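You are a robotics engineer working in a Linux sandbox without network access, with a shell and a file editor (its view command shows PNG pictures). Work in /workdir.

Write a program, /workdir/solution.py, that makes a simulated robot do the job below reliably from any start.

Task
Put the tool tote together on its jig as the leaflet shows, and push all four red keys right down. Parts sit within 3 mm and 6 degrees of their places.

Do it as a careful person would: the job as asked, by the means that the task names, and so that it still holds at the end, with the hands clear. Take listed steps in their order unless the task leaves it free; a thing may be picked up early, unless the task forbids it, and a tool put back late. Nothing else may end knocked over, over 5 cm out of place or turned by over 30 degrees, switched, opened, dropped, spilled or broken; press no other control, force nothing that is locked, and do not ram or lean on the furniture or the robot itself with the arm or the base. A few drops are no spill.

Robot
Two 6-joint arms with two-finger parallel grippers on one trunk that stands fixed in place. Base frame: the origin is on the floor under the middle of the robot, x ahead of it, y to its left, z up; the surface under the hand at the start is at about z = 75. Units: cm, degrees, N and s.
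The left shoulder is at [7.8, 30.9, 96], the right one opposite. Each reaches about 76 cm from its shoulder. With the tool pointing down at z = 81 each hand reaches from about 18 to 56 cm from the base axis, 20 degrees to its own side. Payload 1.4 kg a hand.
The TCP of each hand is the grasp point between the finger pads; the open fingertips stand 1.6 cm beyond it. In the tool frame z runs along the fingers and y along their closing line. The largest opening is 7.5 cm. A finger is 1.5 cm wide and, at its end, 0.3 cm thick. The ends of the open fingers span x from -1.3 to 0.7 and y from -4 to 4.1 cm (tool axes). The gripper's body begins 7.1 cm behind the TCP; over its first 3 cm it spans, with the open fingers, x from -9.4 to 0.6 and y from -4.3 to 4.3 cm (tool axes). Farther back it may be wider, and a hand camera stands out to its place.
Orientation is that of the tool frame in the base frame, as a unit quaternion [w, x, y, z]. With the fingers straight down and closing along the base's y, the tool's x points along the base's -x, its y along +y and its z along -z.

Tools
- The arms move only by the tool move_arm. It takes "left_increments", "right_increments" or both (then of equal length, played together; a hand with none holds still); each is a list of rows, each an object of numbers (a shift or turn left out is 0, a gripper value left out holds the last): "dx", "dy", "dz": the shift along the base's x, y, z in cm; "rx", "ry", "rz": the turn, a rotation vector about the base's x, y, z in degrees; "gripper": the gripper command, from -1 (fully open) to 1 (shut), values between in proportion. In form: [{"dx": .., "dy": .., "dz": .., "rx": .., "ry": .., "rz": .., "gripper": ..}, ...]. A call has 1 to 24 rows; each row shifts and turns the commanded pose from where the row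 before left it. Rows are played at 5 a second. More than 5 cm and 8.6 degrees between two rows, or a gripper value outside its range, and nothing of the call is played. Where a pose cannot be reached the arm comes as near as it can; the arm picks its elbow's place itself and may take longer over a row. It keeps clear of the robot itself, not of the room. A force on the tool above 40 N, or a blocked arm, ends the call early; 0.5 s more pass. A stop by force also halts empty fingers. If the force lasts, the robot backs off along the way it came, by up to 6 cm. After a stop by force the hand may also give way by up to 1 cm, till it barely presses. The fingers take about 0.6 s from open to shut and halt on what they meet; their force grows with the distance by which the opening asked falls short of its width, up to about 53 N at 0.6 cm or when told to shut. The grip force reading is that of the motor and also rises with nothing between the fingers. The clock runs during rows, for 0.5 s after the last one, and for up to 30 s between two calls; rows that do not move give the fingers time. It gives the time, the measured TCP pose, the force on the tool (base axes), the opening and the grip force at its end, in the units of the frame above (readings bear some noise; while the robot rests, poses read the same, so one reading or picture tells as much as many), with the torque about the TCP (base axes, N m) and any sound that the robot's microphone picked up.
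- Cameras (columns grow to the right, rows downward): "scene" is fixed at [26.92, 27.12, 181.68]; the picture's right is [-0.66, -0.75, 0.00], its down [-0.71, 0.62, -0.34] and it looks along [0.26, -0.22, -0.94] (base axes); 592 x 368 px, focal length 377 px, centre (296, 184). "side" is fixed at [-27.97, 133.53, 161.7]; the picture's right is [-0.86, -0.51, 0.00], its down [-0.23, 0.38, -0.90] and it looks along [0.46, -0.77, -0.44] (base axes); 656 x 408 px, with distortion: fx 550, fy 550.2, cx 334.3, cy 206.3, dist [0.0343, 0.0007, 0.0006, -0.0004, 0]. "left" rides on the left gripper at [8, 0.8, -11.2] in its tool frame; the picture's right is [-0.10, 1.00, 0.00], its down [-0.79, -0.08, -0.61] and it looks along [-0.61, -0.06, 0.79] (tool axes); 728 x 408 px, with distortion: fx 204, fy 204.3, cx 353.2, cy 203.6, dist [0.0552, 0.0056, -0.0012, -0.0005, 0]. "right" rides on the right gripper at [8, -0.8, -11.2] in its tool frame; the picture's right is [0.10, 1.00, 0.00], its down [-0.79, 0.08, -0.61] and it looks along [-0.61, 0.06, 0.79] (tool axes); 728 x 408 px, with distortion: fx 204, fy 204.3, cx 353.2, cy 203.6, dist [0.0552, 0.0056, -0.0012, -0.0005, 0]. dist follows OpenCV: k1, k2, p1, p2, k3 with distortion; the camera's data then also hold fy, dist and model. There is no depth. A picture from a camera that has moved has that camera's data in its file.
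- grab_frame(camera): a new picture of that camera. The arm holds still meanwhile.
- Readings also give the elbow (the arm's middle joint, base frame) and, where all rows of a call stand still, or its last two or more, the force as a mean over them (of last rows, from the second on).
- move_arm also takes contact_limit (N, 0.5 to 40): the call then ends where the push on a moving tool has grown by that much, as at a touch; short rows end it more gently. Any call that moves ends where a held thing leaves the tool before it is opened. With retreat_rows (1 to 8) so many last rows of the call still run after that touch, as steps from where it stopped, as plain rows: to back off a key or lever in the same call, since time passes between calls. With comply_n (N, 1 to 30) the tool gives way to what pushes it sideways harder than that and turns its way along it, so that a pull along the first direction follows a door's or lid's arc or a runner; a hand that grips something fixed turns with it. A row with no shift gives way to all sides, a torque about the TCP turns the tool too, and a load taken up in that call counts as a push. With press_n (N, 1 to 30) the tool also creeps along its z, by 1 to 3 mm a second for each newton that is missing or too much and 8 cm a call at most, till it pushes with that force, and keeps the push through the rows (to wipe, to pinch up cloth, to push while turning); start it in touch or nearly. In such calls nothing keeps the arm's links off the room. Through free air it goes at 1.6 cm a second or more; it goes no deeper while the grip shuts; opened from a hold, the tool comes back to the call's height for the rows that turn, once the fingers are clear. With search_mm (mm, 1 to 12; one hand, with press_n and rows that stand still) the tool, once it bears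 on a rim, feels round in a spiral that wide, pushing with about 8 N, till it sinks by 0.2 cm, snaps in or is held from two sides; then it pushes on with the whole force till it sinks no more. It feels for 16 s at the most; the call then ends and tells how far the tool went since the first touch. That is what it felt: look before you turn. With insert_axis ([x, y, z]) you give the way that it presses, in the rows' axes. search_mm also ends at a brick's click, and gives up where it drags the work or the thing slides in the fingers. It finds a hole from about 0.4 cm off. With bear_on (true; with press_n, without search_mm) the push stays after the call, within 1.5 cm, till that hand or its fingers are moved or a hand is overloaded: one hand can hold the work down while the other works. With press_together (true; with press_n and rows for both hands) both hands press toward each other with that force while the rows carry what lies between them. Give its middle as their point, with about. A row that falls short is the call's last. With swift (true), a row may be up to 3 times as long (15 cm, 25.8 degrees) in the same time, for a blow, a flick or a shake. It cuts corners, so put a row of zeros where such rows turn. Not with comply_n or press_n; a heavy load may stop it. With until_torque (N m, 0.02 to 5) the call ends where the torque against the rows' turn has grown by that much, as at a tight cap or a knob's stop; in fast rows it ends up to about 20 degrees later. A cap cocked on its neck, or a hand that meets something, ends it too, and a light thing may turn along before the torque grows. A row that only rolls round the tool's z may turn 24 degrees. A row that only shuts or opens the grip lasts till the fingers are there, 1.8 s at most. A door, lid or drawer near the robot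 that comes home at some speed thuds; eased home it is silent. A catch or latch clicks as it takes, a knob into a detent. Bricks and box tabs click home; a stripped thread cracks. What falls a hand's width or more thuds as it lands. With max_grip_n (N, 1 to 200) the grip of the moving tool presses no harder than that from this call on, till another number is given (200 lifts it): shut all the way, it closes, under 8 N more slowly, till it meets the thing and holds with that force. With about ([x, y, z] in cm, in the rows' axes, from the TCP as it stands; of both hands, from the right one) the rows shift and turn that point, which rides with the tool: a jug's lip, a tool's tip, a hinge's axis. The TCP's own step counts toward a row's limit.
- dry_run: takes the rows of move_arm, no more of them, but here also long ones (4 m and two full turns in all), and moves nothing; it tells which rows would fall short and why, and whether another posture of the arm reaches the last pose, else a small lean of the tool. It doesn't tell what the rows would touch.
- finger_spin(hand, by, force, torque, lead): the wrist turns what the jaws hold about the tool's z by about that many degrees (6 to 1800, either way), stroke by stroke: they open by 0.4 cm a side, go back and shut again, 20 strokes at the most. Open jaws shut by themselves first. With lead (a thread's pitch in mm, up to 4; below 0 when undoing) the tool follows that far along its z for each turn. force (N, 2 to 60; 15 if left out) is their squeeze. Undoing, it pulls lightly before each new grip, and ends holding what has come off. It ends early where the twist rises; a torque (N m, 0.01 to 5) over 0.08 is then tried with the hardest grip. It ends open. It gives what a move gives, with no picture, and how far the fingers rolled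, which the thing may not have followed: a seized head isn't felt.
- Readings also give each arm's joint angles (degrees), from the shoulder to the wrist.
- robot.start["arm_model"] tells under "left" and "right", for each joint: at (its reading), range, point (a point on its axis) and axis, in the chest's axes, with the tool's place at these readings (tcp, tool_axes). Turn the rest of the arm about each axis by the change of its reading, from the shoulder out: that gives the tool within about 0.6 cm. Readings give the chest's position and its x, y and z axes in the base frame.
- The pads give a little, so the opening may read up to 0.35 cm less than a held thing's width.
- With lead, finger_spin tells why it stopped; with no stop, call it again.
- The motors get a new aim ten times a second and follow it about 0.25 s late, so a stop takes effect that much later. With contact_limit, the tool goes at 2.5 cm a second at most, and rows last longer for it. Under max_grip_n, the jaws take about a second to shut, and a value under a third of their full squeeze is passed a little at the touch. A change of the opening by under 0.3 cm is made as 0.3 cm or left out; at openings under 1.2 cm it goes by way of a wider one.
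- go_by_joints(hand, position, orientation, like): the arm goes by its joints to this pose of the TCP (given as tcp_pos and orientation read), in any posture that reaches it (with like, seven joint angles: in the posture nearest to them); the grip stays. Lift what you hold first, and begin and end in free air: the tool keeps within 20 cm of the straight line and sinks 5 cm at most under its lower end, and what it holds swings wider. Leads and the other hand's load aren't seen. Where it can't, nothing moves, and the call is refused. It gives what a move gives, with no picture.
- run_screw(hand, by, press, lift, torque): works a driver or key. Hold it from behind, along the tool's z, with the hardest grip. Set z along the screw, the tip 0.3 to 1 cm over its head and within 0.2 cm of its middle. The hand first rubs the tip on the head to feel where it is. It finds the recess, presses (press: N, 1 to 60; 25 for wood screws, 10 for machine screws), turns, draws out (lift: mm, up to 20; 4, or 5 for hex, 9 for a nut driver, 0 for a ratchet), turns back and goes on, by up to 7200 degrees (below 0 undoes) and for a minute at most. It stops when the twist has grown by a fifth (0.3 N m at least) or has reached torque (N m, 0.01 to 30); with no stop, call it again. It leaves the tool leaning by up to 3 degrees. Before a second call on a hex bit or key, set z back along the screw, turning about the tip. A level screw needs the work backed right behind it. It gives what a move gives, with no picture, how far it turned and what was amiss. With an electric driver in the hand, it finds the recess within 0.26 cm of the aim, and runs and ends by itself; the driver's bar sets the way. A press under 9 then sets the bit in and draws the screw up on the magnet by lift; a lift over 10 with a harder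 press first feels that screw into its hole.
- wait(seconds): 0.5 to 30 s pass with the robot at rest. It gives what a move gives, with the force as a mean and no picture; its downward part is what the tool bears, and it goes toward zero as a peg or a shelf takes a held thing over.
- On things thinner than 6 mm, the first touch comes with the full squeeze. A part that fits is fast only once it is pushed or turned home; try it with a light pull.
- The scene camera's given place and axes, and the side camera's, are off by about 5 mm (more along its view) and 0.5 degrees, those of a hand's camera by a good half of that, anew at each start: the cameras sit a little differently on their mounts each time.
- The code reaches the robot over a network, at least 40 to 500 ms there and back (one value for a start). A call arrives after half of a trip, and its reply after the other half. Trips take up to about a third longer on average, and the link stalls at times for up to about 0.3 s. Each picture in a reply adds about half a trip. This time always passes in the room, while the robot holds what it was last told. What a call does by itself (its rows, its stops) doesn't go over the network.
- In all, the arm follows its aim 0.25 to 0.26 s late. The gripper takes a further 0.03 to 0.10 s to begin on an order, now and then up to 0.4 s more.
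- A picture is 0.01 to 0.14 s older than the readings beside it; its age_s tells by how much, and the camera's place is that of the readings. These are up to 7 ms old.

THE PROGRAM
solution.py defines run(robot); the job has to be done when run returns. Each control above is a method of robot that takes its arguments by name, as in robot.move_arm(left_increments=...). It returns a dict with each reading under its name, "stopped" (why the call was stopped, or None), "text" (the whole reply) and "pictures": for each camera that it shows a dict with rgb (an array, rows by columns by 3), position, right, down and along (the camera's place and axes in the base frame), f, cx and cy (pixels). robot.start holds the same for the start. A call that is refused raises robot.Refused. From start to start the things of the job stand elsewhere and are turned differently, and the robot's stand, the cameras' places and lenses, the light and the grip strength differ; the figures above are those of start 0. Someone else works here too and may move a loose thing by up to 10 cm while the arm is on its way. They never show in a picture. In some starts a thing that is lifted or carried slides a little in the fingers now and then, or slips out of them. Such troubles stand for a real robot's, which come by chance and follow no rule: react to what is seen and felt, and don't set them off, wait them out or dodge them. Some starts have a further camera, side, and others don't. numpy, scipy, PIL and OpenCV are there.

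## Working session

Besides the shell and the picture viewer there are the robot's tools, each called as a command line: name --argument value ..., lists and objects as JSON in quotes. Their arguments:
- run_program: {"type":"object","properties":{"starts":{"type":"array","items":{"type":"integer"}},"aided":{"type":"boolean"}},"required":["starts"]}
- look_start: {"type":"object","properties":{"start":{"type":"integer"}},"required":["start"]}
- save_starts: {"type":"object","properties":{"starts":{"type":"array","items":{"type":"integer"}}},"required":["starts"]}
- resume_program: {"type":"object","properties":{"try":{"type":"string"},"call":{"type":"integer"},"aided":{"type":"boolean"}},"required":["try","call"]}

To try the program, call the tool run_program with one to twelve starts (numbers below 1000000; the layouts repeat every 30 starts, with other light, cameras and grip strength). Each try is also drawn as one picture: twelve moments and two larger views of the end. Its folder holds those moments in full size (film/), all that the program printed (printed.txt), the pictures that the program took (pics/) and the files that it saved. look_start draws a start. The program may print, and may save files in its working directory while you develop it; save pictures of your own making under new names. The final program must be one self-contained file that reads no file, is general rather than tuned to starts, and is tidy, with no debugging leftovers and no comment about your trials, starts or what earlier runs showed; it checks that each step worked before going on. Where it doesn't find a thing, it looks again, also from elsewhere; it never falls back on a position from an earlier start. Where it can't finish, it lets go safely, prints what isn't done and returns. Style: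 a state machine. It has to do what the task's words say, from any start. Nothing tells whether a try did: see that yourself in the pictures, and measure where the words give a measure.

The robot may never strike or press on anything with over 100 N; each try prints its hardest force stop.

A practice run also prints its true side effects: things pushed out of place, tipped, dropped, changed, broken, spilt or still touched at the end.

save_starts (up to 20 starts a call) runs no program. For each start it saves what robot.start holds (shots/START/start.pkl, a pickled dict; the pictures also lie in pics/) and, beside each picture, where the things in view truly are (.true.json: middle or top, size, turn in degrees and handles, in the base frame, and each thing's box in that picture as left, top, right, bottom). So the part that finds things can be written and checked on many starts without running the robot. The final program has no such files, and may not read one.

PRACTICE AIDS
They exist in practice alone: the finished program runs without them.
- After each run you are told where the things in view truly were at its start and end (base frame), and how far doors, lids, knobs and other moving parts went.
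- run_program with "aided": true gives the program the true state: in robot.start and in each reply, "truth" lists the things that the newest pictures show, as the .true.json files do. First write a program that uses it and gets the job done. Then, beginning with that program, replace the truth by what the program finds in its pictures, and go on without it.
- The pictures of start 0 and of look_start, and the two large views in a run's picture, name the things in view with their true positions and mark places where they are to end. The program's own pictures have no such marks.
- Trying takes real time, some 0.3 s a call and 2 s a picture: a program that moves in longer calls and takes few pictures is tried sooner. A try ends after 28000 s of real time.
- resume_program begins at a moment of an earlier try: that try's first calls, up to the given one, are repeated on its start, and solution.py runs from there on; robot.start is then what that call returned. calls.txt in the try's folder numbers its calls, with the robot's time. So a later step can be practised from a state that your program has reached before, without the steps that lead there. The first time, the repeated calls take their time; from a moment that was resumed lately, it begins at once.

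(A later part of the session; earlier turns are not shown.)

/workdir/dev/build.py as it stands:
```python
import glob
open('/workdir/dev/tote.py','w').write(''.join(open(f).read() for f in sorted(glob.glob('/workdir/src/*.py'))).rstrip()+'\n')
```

```bash
cd /workdir && ls && wc -l src/*.py && cat r.sh l.sh && cat solution.py
```

```text
dev
l.sh
pics
r.sh
runs
shots
solution.py
src
start0
v
   202 src/10_geometry.py
   117 src/20_shapes.py
   160 src/30_view.py
   233 src/40_arm.py
   169 src/45_leaflet.py
   276 src/50_world.py
   127 src/55_finder.py
   262 src/60_plan.py
   231 src/70_skills.py
   354 src/80_job.py
  2131 total
#!/bin/bash
# r.sh RUN CALL 'stop expression'  -> writes the dev stub
cd /workdir; python dev/build.py
R=None; [ "$1" != "-" ] && R="('$1',$2)"
cat > solution.py <<F
import os; os.environ['OMP_NUM_THREADS']='1'; os.environ['OPENBLAS_NUM_THREADS']='1'
import sys; sys.path.insert(0,'/workdir/dev')
from dbg import *
def run(robot):
    drive(robot,$R,lambda j,s:${3:-False})
F
python -c "
import sys; sys.path.insert(0,'dev')
import dbg"
#!/bin/bash
# l.sh RUN [from-pattern] [lines]
grep -v "\] look " /workdir/runs/$1/log.txt | awk -v pat="${2:-.}" '$0~pat{p=1} p' | cut -c1-200 | head -${3:-100}
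import os; os.environ['OMP_NUM_THREADS']='1'; os.environ['OPENBLAS_NUM_THREADS']='1'
import sys; sys.path.insert(0,'/workdir/dev')
from dbg import *
def run(robot):
    drive(robot,None,lambda j,s:False)
```

```bash
cd /workdir && cat src/00* src/10* src/20* src/30* 2>/dev/null
```

```text
"""Puts the tool tote together on its jig, in the order of the leaflet.

The parts and the jig are modelled as solids. Every picture of a hand camera is matched against
these solids, which tells where the parts are and how far each arm is from its readings.
Lengths are in cm. Poses are 4 x 4 matrices in the jig's frame: the origin lies on the board under
the middle of the tote, x points away from the robot, y to its left and z up.
"""
import contextlib
import functools
import itertools
from typing import NamedTuple

import cv2
import numpy as np
from scipy.optimize import least_squares
from scipy.spatial import cKDTree
from scipy.spatial.transform import Rotation

DEG = np.pi / 180
X, Y, Z = np.eye(3)


# ---------------------------------------------------------------- rigid motions

def pose(turn=np.eye(3), place=(0, 0, 0)):
    place = np.asarray(place, float)
    out = np.zeros(np.broadcast_shapes(turn.shape[:-2], place.shape[:-1]) + (4, 4))
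    out[..., :3, :3], out[..., :3, 3], out[..., 3, 3] = turn, place, 1
    return out


def shift(*place):
    return pose(place=place if len(place) == 3 else place[0])


def spin(axis, angle):
    """Turn about the x, y or z axis by an angle, or by each of many angles."""
    i, j = {"x": (1, 2), "y": (2, 0), "z": (0, 1)}[axis]
    out = np.tile(np.eye(4), np.shape(angle) + (1, 1))
    out[..., i, i] = out[..., j, j] = np.cos(angle)
    out[..., j, i], out[..., i, j] = np.sin(angle), -np.sin(angle)
    return out


def inverse(frame):
    back = np.swapaxes(frame[..., :3, :3], -1, -2)
    return pose(back, -(back @ frame[..., :3, 3:])[..., 0])


def carry(frame, points):
    """Points given in a frame, or in each of many frames, as seen from outside it."""
    return points @ np.swapaxes(frame[..., :3, :3], -1, -2) + frame[..., None, :3, 3]


def twist(step):
    """The motion that shifts by step[:3] and turns by the rotation vector step[3:]."""
    step = np.asarray(step, float)
    return pose(Rotation.from_rotvec(step[..., 3:]).as_matrix(), step[..., :3])


def apart(frame, reference):
    """Shift and rotation vector, in the outer axes, that take the reference to the frame."""
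    turn = Rotation.from_matrix(frame[:3, :3] @ reference[:3, :3].T)
    return np.r_[frame[:3, 3] - reference[:3, 3], turn.as_rotvec()]


def between(start, end, shares):
    step = np.outer(shares, apart(end, start))
    return pose(twist(step)[:, :3, :3] @ start[:3, :3], start[:3, 3] + step[:, :3])


def adjoint(frame):
    """Turns a small motion in the frame's own axes into one about the outer origin."""
    turn = frame[:3, :3]
    return np.block([[turn, np.cross(frame[:3, 3], turn.T).T], [np.zeros((3, 3)), turn]])


def spread(shifts, turns):
    """Six standard deviations from shifts in cm and turns in degrees."""
    return np.r_[np.ones(3) * shifts, np.ones(3) * turns * DEG]


def tool_at(place, heading, lean, roll=0):
    """A tool that points down and leans its tips toward the heading; the camera trails."""
    return (shift(place) @ spin("z", heading * DEG) @ spin("y", (180 - lean) * DEG)
            @ spin("z", roll * DEG))


# ---------------------------------------------------------------- solids

MIRROR_ONE = ((1, 1), (-1, 1))
MIRROR_BOTH = ((1, 1), (-1, 1), (1, -1), (-1, -1))


def box(x0, x1, y0, y1, z0, z1):
    """A convex solid, as rows of outward normal and distance."""
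    limits = np.sort([[x0, x1], [y0, y1], [z0, z1]])
    return np.vstack([np.c_[-np.eye(3), -limits[:, 0]], np.c_[np.eye(3), limits[:, 1]]])


def bevel(solid, plane, start, end, mirrors=((1, 1),)):
    """Cuts off what lies beyond a line drawn in the plane of two axes."""
    axes = ["xyz".index(axis) for axis in plane]
    middle = corners(solid).mean(0)[axes]
    for mirror in mirrors:
        a, b = np.multiply(start, mirror), np.multiply(end, mirror)
        normal = np.array([b[1] - a[1], a[0] - b[0]]) / np.linalg.norm(b - a)
        normal *= np.sign(normal @ (a - middle))
        face = np.zeros(4)
        face[axes], face[3] = normal, normal @ a
        solid = np.vstack([solid, face])
    return solid


def corners(solid):
    triples = solid[np.array(list(itertools.combinations(range(len(solid)), 3)))]
    triples = triples[np.abs(np.linalg.det(triples[..., :3])) > 1e-6]
    points = np.linalg.solve(triples[..., :3], triples[..., 3:])[..., 0]
    return np.unique(points[(points @ solid[:, :3].T <= solid[:, 3] + 1e-7).all(1)].round(8), axis=0)


def has_volume(solid):
    points = corners(solid)
    return len(points) > 3 and (solid[:, 3] - solid[:, :3] @ points.mean(0)).min() > 1e-3


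def carve(solid, holes):
    """The convex pieces that remain of a solid once the holes are taken out of it."""
    pieces = [solid]
    for hole in holes:
        hit = [piece for piece in pieces if has_volume(np.vstack([piece, hole]))]
        pieces = [piece for piece in pieces if not any(piece is other for other in hit)]
        for piece, k in itertools.product(hit, range(len(hole))):
            rest = np.unique(np.vstack([piece, hole[:k], -hole[k]]), axis=0)
            if has_volume(rest):
                touching = np.abs(corners(rest) @ rest[:, :3].T - rest[:, 3]) < 1e-6
                pieces.append(rest[touching.sum(0) >= 3])
    return pieces


class Shape:
    """A union of convex pieces, with points along its real edges."""

    def __init__(self, pieces, material, pitch=0.25):
        self.material = material
        most = max(map(len, pieces))
        self.faces = np.array([np.resize(piece, (most, 4)) for piece in pieces])
        self.corners = [corners(piece) for piece in pieces]
        self.low, self.high = np.vstack(self.corners).min(0), np.vstack(self.corners).max(0)
        self.points, self.tangents, self.lengths = self.trace_edges(pieces, pitch)
        feet = self.points - (self.points * self.tangents).sum(1, keepdims=True) * self.tangents
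        self.lines = np.unique(np.c_[feet, np.abs(self.tangents)].round(3) + 0.0, axis=0, return_inverse=True)[1]
        cells = np.floor(self.points / 0.8)
        self.outline = self.points[np.unique(cells, axis=0, return_index=True)[1]]

    def trace_edges(self, pieces, pitch):
        rows = []
        for piece, points in zip(pieces, self.corners):
            on_face = np.abs(points @ piece[:, :3].T - piece[:, 3]) < 1e-6
            for i, j in itertools.combinations(range(len(piece)), 2):
                ends = points[on_face[:, i] & on_face[:, j]]
                length = np.linalg.norm(ends[-1] - ends[0]) if len(ends) == 2 else 0
                if length > 0.1:
                    count = max(1, round(length / pitch))
                    tangent = (ends[1] - ends[0]) / length
                    rows += [np.r_[ends[0] + (k + 0.5) * length / count * tangent, tangent,
                                   piece[i, :3], length / count] for k in range(count)]
        points, tangents, normals, lengths = np.split(np.array(rows), [3, 6, 9], axis=1)
        angles = (np.arange(72)[:, None, None] + 0.5) * 5 * DEG
        rings = points + 0.01 * (normals * np.cos(angles) + np.cross(tangents, normals) * np.sin(angles))
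        filled = (self.distance(rings.reshape(-1, 3)) < 0).reshape(72, -1).sum(0)
        real = (np.abs(filled - 36) > 1) & (filled < 70)
        for i, j in sorted(cKDTree(points).query_pairs(0.6 * pitch)):
            in_line = np.linalg.norm(np.cross(points[i] - points[j], tangents[i])) < 1e-4
            if real[i] and in_line and abs(tangents[i] @ tangents[j]) > 0.999:
                real[j] = False
        return points[real], tangents[real], lengths[real, 0]

    def distance(self, points):
        """Below zero inside; outside it never overstates the gap."""
        return np.min([(points @ faces[:, :3].T - faces[:, 3]).max(1) for faces in self.faces], axis=0)

    def cast(self, origins, rays):
        """How far along each ray the shape is met, and the normal of the face there."""
        reach, normals = np.full(len(rays), np.inf), np.zeros((len(rays), 3))
        origins = np.broadcast_to(origins, rays.shape)
        with np.errstate(divide="ignore", invalid="ignore"):
            a, b = (self.low - origins) / rays, (self.high - origins) / rays
            k = np.flatnonzero(np.maximum(np.minimum(a, b).max(1), 0) <= np.maximum(a, b).min(1))
            if not len(k):
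                return reach, normals
            flat, size = self.faces.reshape(-1, 4), (len(k), *self.faces.shape[:2])
            rate = (rays[k] @ flat[:, :3].T).reshape(size)
            meet = (flat[:, 3] - origins[k] @ flat[:, :3].T).reshape(size) / rate
        entries = np.where(rate < 0, meet, -np.inf)
        entry, leave = entries.max(2), np.where(rate >= 0, meet, np.inf).min(2)
        entry[~((entry <= leave) & (entry > 0))] = np.inf
        each, piece = np.arange(len(k)), entry.argmin(1)
        reach[k] = entry[each, piece]
        normals[k] = self.faces[piece, entries[each, piece].argmax(1), :3]
        return reach, normals


# ---------------------------------------------------------------- the kit, the jig and the hand

TABLE_HEIGHT = 75.0
BOARD_THICKNESS = 1.1
FLOOR = 3.8
END_Y, SIDE_X, DIVIDER_Y, KEY_Y, HANDLE_Z = 10.7, 5.0, 3.5, 12.1, 12.2
KEY_NECK = 0.2
BOARD_MIDDLE, BOARD_REACH = np.array([-2.5, 0]), np.array([17.5, 46])
RACK, POCKETS = (-10.0, 26.5), (-7.2, -2.4, 2.4, 7.2)


def bottom_shape():
    tenons = bevel(box(-2, 2, -15, 15, 2.4, FLOOR), "xy", (1.78, 15), (2, 14.7), MIRROR_BOTH)
    tenons = bevel(tenons, "yz", (15, 3.6), (14.7, FLOOR), MIRROR_ONE)
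    tenons = bevel(tenons, "yz", (15, 2.6), (14.7, 2.4), MIRROR_ONE)
    holes = [box(-0.53, 0.53, 11.3 * s, 12.9 * s, 0, 9) for s in (1, -1)]
    cleats = [box(-4.7, 4.7, 6.15 * s, 7.2 * s, 1.5, 2.4) for s in (1, -1)]
    return Shape(carve(tenons, [box(-9, 9, -10, 10, 0, 9)] + holes)
                 + [box(-5.5, 5.5, -10, 10, 2.4, FLOOR)] + cleats, "pine")


def end_shape():
    """Stands on its origin, with its grooves toward -y."""
    panel = bevel(box(-6.6, 6.6, -0.7, 0.7, 0, 14.6), "xz", (2.6, 14.6), (6.6, 9), MIRROR_ONE)
    grooves = [box(4.46 * s, 5.54 * s, -2, -0.2, 3.75, 20) for s in (1, -1)]
    holes = [box(-3.6, 3.6, -2, 2, -1, 1), box(-2.05, 2.05, -2, 2, 2.35, 3.85),
             box(-1.15, 1.15, -2, 2, 11.35, 13.05)]
    return Shape(carve(panel, grooves + holes), "cherry")


def side_shape():
    """Stands on its origin, with its grooves toward -y."""
    plank = bevel(box(-10.45, 10.45, -0.5, 0.5, 0, 5), "xz", (10.25, 0), (10.45, 0.3), MIRROR_ONE)
    return Shape(carve(plank, [box(3.06 * s, 3.94 * s, -2, -0.1, -1, 9) for s in (1, -1)]), "pine")


def divider_shape():
    plate = bevel(box(-4.85, 4.85, -0.4, 0.4, 0, 4.8), "xz", (4.65, 0), (4.85, 0.3), MIRROR_ONE)
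    return Shape([bevel(plate, "xz", (4.7, 4.8), (4.85, 4.55), MIRROR_ONE)], "pine")


def handle_shape():
    bar = bevel(box(-15, 15, -1.1, 1.1, -0.8, 0.8), "xy", (15, 0.85), (14.55, 1.1), MIRROR_BOTH)
    bar = bevel(bar, "xz", (15, 0.57), (14.55, 0.8), MIRROR_BOTH)
    return Shape(carve(bar, [box(11.3 * s, 12.9 * s, -0.53, 0.53, -2, 2) for s in (1, -1)]), "walnut")


def key_shape():
    """The head is up and broad along x."""
    shank = box(-0.5, 0.5, -0.69, 0.69, -2.6, KEY_NECK)
    shank = bevel(shank, "xz", (0.2, -2.6), (0.5, -1.4), MIRROR_ONE)
    shank = bevel(shank, "yz", (0.38, -2.6), (0.69, -1.4), MIRROR_ONE)
    head = bevel(box(-1.1, 1.1, -0.7, 0.7, KEY_NECK, 2.6), "yz", (0.44, 2.6), (0.7, 2.34), MIRROR_ONE)
    return Shape([shank, bevel(head, "xz", (0.84, 2.6), (1.1, 2.34), MIRROR_ONE)], "red", pitch=0.15)


def holder_shape(inner, outer, slot, width, height):
    return Shape([box(inner * a, outer * a, slot * b, width * b, 0, height) for a, b in MIRROR_BOTH],
                 "pine")


def jig_shapes():
    """Name, shape and place of everything that is fixed to the board."""
    fences = [box(5.6 * s, 6.6 * s, -4, 4, 0, 3.3) for s in (1, -1)]
    pockets = [box(-0.58, 0.58, y - 0.78, y + 0.78, -1, 9) for y in POCKETS]
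    for_end = holder_shape(4.2, 6.2, 0.75, 1.25, 1.4)
    for_side = holder_shape(7.0, 8.2, 0.55, 1.05, 1.0)
    for_divider = holder_shape(2.9, 4.1, 0.45, 0.95, 1.0)
    return [("board", Shape([box(-20, 15, -46, 46, -BOARD_THICKNESS, 0)], "blue", 0.6), (0, 0)),
            ("label", Shape([box(11, 14.1, -10, 10, 0, 0.02)], "white"), (0, 0)),
            ("block", Shape([box(-5.5, 5.5, -6, 6, 0, 2.4)] + fences, "pine"), (0, 0)),
            ("rack", Shape(carve(box(-1.3, 1.3, -9, 9, 0, 3), pockets), "pine"), RACK),
            ("holder", for_end, (5, 22.2)), ("holder", for_end, (5, -22.2)),
            ("holder", for_side, (0, -30)), ("holder", for_side, (0, -36)),
            ("holder", for_divider, (5, 29)), ("holder", for_divider, (5, 34.5))]


def finger_shape():
    """The finger on the tool's +y side, with its pad at y = 0."""
    tip = bevel(box(-2.72, 0.75, 0, 0.62, -1.48, 1.38), "xz", (-0.8, 1.38), (-2.72, -1.48))
    root = bevel(box(-6, 0.75, 0, 2.65, -6.3, -1.48), "xz", (-2.72, -1.48), (-3.74, -3))
    return Shape([bevel(tip, "yz", (0.24, 1.38), (0.62, -1.48)), bevel(root, "yz", (0.62, -1.48), (1.68, -4))], "black")


def palm_shape():
    return Shape([box(-9.4, 1.0, -4.6, 4.6, -14, -5.0), box(-9.4, 1.0, -6.6, 6.6, -6.6, -4.6)], "black", 2.0)


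def wrist_shape():
    """The gripper's motor, and the camera with its strut."""
    return Shape([box(-8, -0.8, -3.6, 3.6, -23, -14), box(1, 10.2, -2.4, 2.4, -14.6, -10.2)], "black", 4.0)


def limb_shape():
    return Shape([box(-4.5, 4.5, -4.5, 4.5, -4, 29)], "black", 8.0)


@functools.lru_cache(maxsize=32)
def hand_points(opening):
    """Points on the fingers, the palm, the motor and the camera, in the tool's frame."""
    points = []
    for z, far, thickness in ((1.6, -0.4, 0.3), (1.1, -0.75, 0.4), (0.6, -1.1, 0.55), (0, -1.5, 0.7),
                              (-0.8, -2.1, 0.9), (-1.6, -2.8, 1.1), (-2.4, -3.5, 1.35),
                              (-3.2, -4.2, 1.65), (-4, -5.1, 2), (-4.6, -6, 2.3), (-5.1, -7.2, 2.5),
                              (-5.5, -9.4, 2.5), (-6.2, -9.4, 2.5), (-7, -9.4, 2.5)):
        across = np.array([opening / 2, opening / 2 + thickness])
        points += itertools.product(np.linspace(far, 0.8, int(0.8 - far) + 2), np.r_[across, -across], [z])
    for x, y, z in itertools.product(np.linspace(-9.4, 0.6, 9), np.linspace(-4.3, 4.3, 9), (-6.2, -7.6, -9)):
        if z > -7 or abs(y) > 4.2 or abs(x + 4.4) > 4.9:
            points.append((x, y, z))
    for angle, z in itertools.product(np.arange(12) * 30 * DEG, np.arange(-10, -20, -1.5)):
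        points.append((2.9 * np.cos(angle) - 4.4, 2.9 * np.sin(angle), z))
    strut = np.linspace((-1.5, 0, -13), (8.5, 0, -12.2), 9)
    camera = np.array(list(itertools.product((-1.4, 0, 1.4), (-2.1, -0.7, 0.7, 2.1), (-2.8, -1.4, 0))))
    return np.vstack([points, strut + Y, strut - Y, carry(shift(8, 0, -11.2) @ spin("y", -37.6 * DEG), camera)])


# ---------------------------------------------------------------- pictures

# Log red over green, log green over blue, and log brightness of each material.
TONES = dict(blue=(-0.10, 0.0, -0.35), pine=(0.10, 0.27, 0.1), cherry=(0.40, 0.37, -0.35),
             red=(0.62, 0.28, -0.45), walnut=(0.20, 0.20, -0.6), white=(0.02, 0.08, 0.5),
             black=(0.0, 0.04, -1.0))
# Range of hue in degrees, and range of saturation.
COLOURS = dict(red=(8, 34, 0.36, 2), cherry=(35, 54, 0.39, 0.9), walnut=(33, 57, 0.12, 0.39),
               pine=(57, 90, 0.15, 0.7))
TO_TONE = np.array([[1, 0, 1 / 3], [-1, 1, 1 / 3], [0, -1, 1 / 3]], np.float32)
TONE_WEIGHTS = np.array([2.0, 2.0, 1.0])


def sample(image, pixels):
    flat = pixels.reshape(-1, 2).astype(np.float32)
    grid = np.resize(flat, (len(flat) // 1024 + 1, 1024, 2))
    values = cv2.remap(image, grid[..., 0], grid[..., 1], cv2.INTER_LINEAR, borderMode=cv2.BORDER_REPLICATE)
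    return values.reshape(-1, *image.shape[2:])[:len(flat)].reshape(pixels.shape[:-1] + image.shape[2:])


def cast(solids, origin, rays):
    """Distance to the first of the (shape, pose) solids on each ray, its index and its normal."""
    reach, which, normals = np.full(len(rays), np.inf), np.full(len(rays), -1), np.zeros((len(rays), 3))
    for i, (shape, frame) in enumerate(solids):
        turn = frame[:3, :3]
        met, faces = shape.cast((origin - frame[:3, 3]) @ turn, rays @ turn)
        nearer = met < reach
        reach[nearer], which[nearer], normals[nearer] = met[nearer], i, faces[nearer] @ turn.T
    return reach, which, normals


class Lens:
    """How a camera at a pose maps points to pixels."""

    def __init__(self, picture):
        self.size = np.array(picture["rgb"].shape[1::-1])
        self.focal = np.array([picture["f"], picture.get("fy", picture["f"])])
        self.centre = np.array([picture["cx"], picture["cy"]]) - 0.5
        self.distortion = picture.get("dist", (0, 0, 0, 0, 0))
        axes = np.array([picture["right"], picture["down"], picture["along"]]).T
        self.pose = pose(Rotation.from_matrix(axes).as_matrix(), picture["position"])

    def distort(self, flat):
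        k1, k2, p1, p2, k3 = self.distortion
        a, b = flat[..., 0], flat[..., 1]
        r = a * a + b * b
        gain = 1 + r * (k1 + r * (k2 + r * k3))
        return np.stack([a * gain + 2 * p1 * a * b + p2 * (r + 2 * a * a),
                         b * gain + 2 * p2 * a * b + p1 * (r + 2 * b * b)], -1)

    def project(self, points, camera=None):
        """Pixels of points; what lies behind the camera falls far outside the picture."""
        local = carry(inverse(self.pose if camera is None else camera), points)
        flat = np.where(local[..., 2:] > 0.5, local[..., :2] / np.maximum(local[..., 2:], 0.5), 9)
        return self.distort(np.clip(flat, -9, 9)) * self.focal + self.centre

    def rays(self, pixels):
        wanted = (pixels - self.centre) / self.focal
        flat = wanted.copy()
        for _ in range(12):
            flat += 0.7 * (wanted - self.distort(flat))
        rays = np.c_[flat, np.ones(len(flat))] @ self.pose[:3, :3].T
        return rays / np.linalg.norm(rays, axis=1, keepdims=True)

    def contains(self, pixels, margin=2):
        return ((pixels > margin) & (pixels < self.size - 1 - margin)).all(-1)

    def grid(self, stride):
        return np.stack(np.meshgrid(*[np.arange(0.0, n, stride) for n in self.size]), -1)


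class View(Lens):
    """One picture, and how well the model agrees with it: as a whole, and for each body."""

    def __init__(self, picture):
        super().__init__(picture)
        self.smooth = cv2.GaussianBlur(picture["rgb"].astype(np.float32) + 12, (0, 0), 0.6)
        self.tone = np.log(self.smooth) @ TO_TONE
        self.tint, self.fit, self.shares = np.zeros(2), 0.0, {}

    def looks_like(self, material):
        first, second = (self.tone[..., k] - self.tint[k] for k in (0, 1))
        hue, saturation = np.arctan2(second, first) / DEG, np.hypot(first, second)
        hue_from, hue_to, palest, deepest = COLOURS[material]
        return (hue > hue_from) & (hue < hue_to) & (saturation > palest) & (saturation < deepest)

    def gradient(self, points, normals):
        """Pixels that each point's image moves along its normal per cm that the point moves."""
        moved = self.project(points + 0.01 * np.eye(3)[:, None]) - self.project(points)
        return 100 * (moved * normals).sum(2).T

    def edges(self, solids, wanted):
        """Visible edge points, about 3 pixels apart: solid, index, place, pixel and normal."""
        found = []
        for i in wanted:
            shape, frame = solids[i]
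            points = carry(frame, shape.points)
            pixels = self.project(points)
            along = 100 * (self.project(carry(frame, shape.points + 0.01 * shape.tangents)) - pixels)
            scale = np.linalg.norm(along, axis=1)
            share = np.minimum(scale * shape.lengths / 3, 1) * self.contains(pixels)
            k = np.flatnonzero(np.diff(np.floor(np.cumsum(share)), prepend=0) > 0)
            found.append((np.full(len(k), i), k, points[k], pixels[k], along[k, ::-1] * (-1, 1) / scale[k, None]))
        found = [np.concatenate(column) for column in zip(*found)]
        sight = found[2] - self.pose[:3, 3]
        far = np.linalg.norm(sight, axis=1)
        clear = cast(solids, self.pose[:3, 3], sight / far[:, None])[0] > far - 0.03
        return [column[clear] for column in found]

    def expected_step(self, solids, pixels, normals):
        """The model's change of tone across each edge; whether it knows both sides, and
        1 or -1 where the edge leads off or onto the black hand."""
        both = np.vstack([pixels - 1.2 * normals, pixels + 1.2 * normals])
        _, which, faces = cast(solids, self.pose[:3, 3], self.rays(both))
        tones = np.array([TONES[shape.material] for shape, _ in solids])[which]
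        black = ((which >= 0) & (tones[:, 2] == TONES["black"][2])).reshape(2, -1)
        tones[:, 2] += 0.45 * (faces[:, 2] - 1)
        tones, known = tones.reshape(2, -1, 3), (which >= 0).reshape(2, -1).all(0)
        return (tones[1] - tones[0]) * TONE_WEIGHTS, known, black[0] * 1 - black[1]

    def find_edges(self, solids, pixels, normals, reach, blind):
        """Offsets and strengths of the three likeliest real edges along each normal."""
        per_pixel = 1 if reach > 6 else 2
        offsets = np.arange(-(reach + 1) * per_pixel, (reach + 1) * per_pixel + 1) / per_pixel
        line = pixels[:, None] + offsets[:, None] * normals[:, None]
        aside = 1.5 * normals[:, None, ::-1] * (1, -1)
        profile = sum(sample(self.smooth, line + k * aside) for k in (-1, 0, 1)) / 3
        inner, span = slice(per_pixel, -per_pixel), 2 * per_pixel
        level = cv2.GaussianBlur(profile, (0, 1), 3 * per_pixel)[:, inner]
        step = (profile[:, span:] - profile[:, :-span]) / level @ TO_TONE * TONE_WEIGHTS
        expected, known, lighter = self.expected_step(solids, pixels, normals)
        hue = np.linalg.norm(expected[:, :2], axis=1)
        agreeing = np.maximum(np.einsum("nsk,nk->ns", step[..., :2], expected[:, :2] / (hue[:, None] + 1e-6)), 0)
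        coloured = np.minimum(np.hypot(agreeing, step[..., 2]), 2.5 * agreeing)
        shaded = np.where(np.abs(expected[:, 2:]) > 0.25, step[..., 2] * np.sign(expected[:, 2:]), np.abs(step[..., 2]))
        shaded = np.maximum(shaded - 0.5 * np.linalg.norm(step[..., :2], axis=2), 0)
        score = np.where(known[:, None], np.where(hue[:, None] > 0.15, coloured, shaded), np.linalg.norm(step, axis=2))
        score = np.where(lighter[:, None], np.maximum(step[..., 2] * lighter[:, None], 0), score)
        score *= (sample(blind, line[:, inner]) < 0.01) | (sample(blind, pixels) > 1.5)[:, None]
        a, b, c = score[:, :-2], score[:, 1:-1], score[:, 2:]
        peak = (b > a) & (b >= c) & (b > 0.05) & (a > 0) & (c > 0)
        places = offsets[inner][1:-1] + peak * 0.5 * (a - c) / np.minimum(a - 2 * b + c, -1e-9) / per_pixel
        best = np.argsort(-b * peak, axis=1)[:, :3]
        plain = ~known | (hue > 0.15) | (np.abs(expected[:, 2]) > 0.25)
        return np.take_along_axis(places, best, 1), np.take_along_axis(b * peak, best, 1), plain

    def blind_spot(self, solids):
        """2 where the given solids cover the picture, 1 in a rim around that, else 0."""
        cover = np.zeros(self.size[::-1], np.uint8)
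        for shape, frame in solids:
            for points in shape.corners:
                pairs = (points[:, None] + points).reshape(-1, 3) / 2
                pixels = self.project(carry(frame, pairs))
                pixels = pixels[(np.abs(pixels) < 2000).all(1)]
                if len(pixels) > 2:
                    cv2.fillConvexPoly(cover, cv2.convexHull(pixels.round().astype(np.int32)), 1)
        kernel = np.ones((5, 5), np.uint8)
        return (cv2.dilate(cover, kernel) + cv2.erode(cover, kernel)).astype(np.float32)
```

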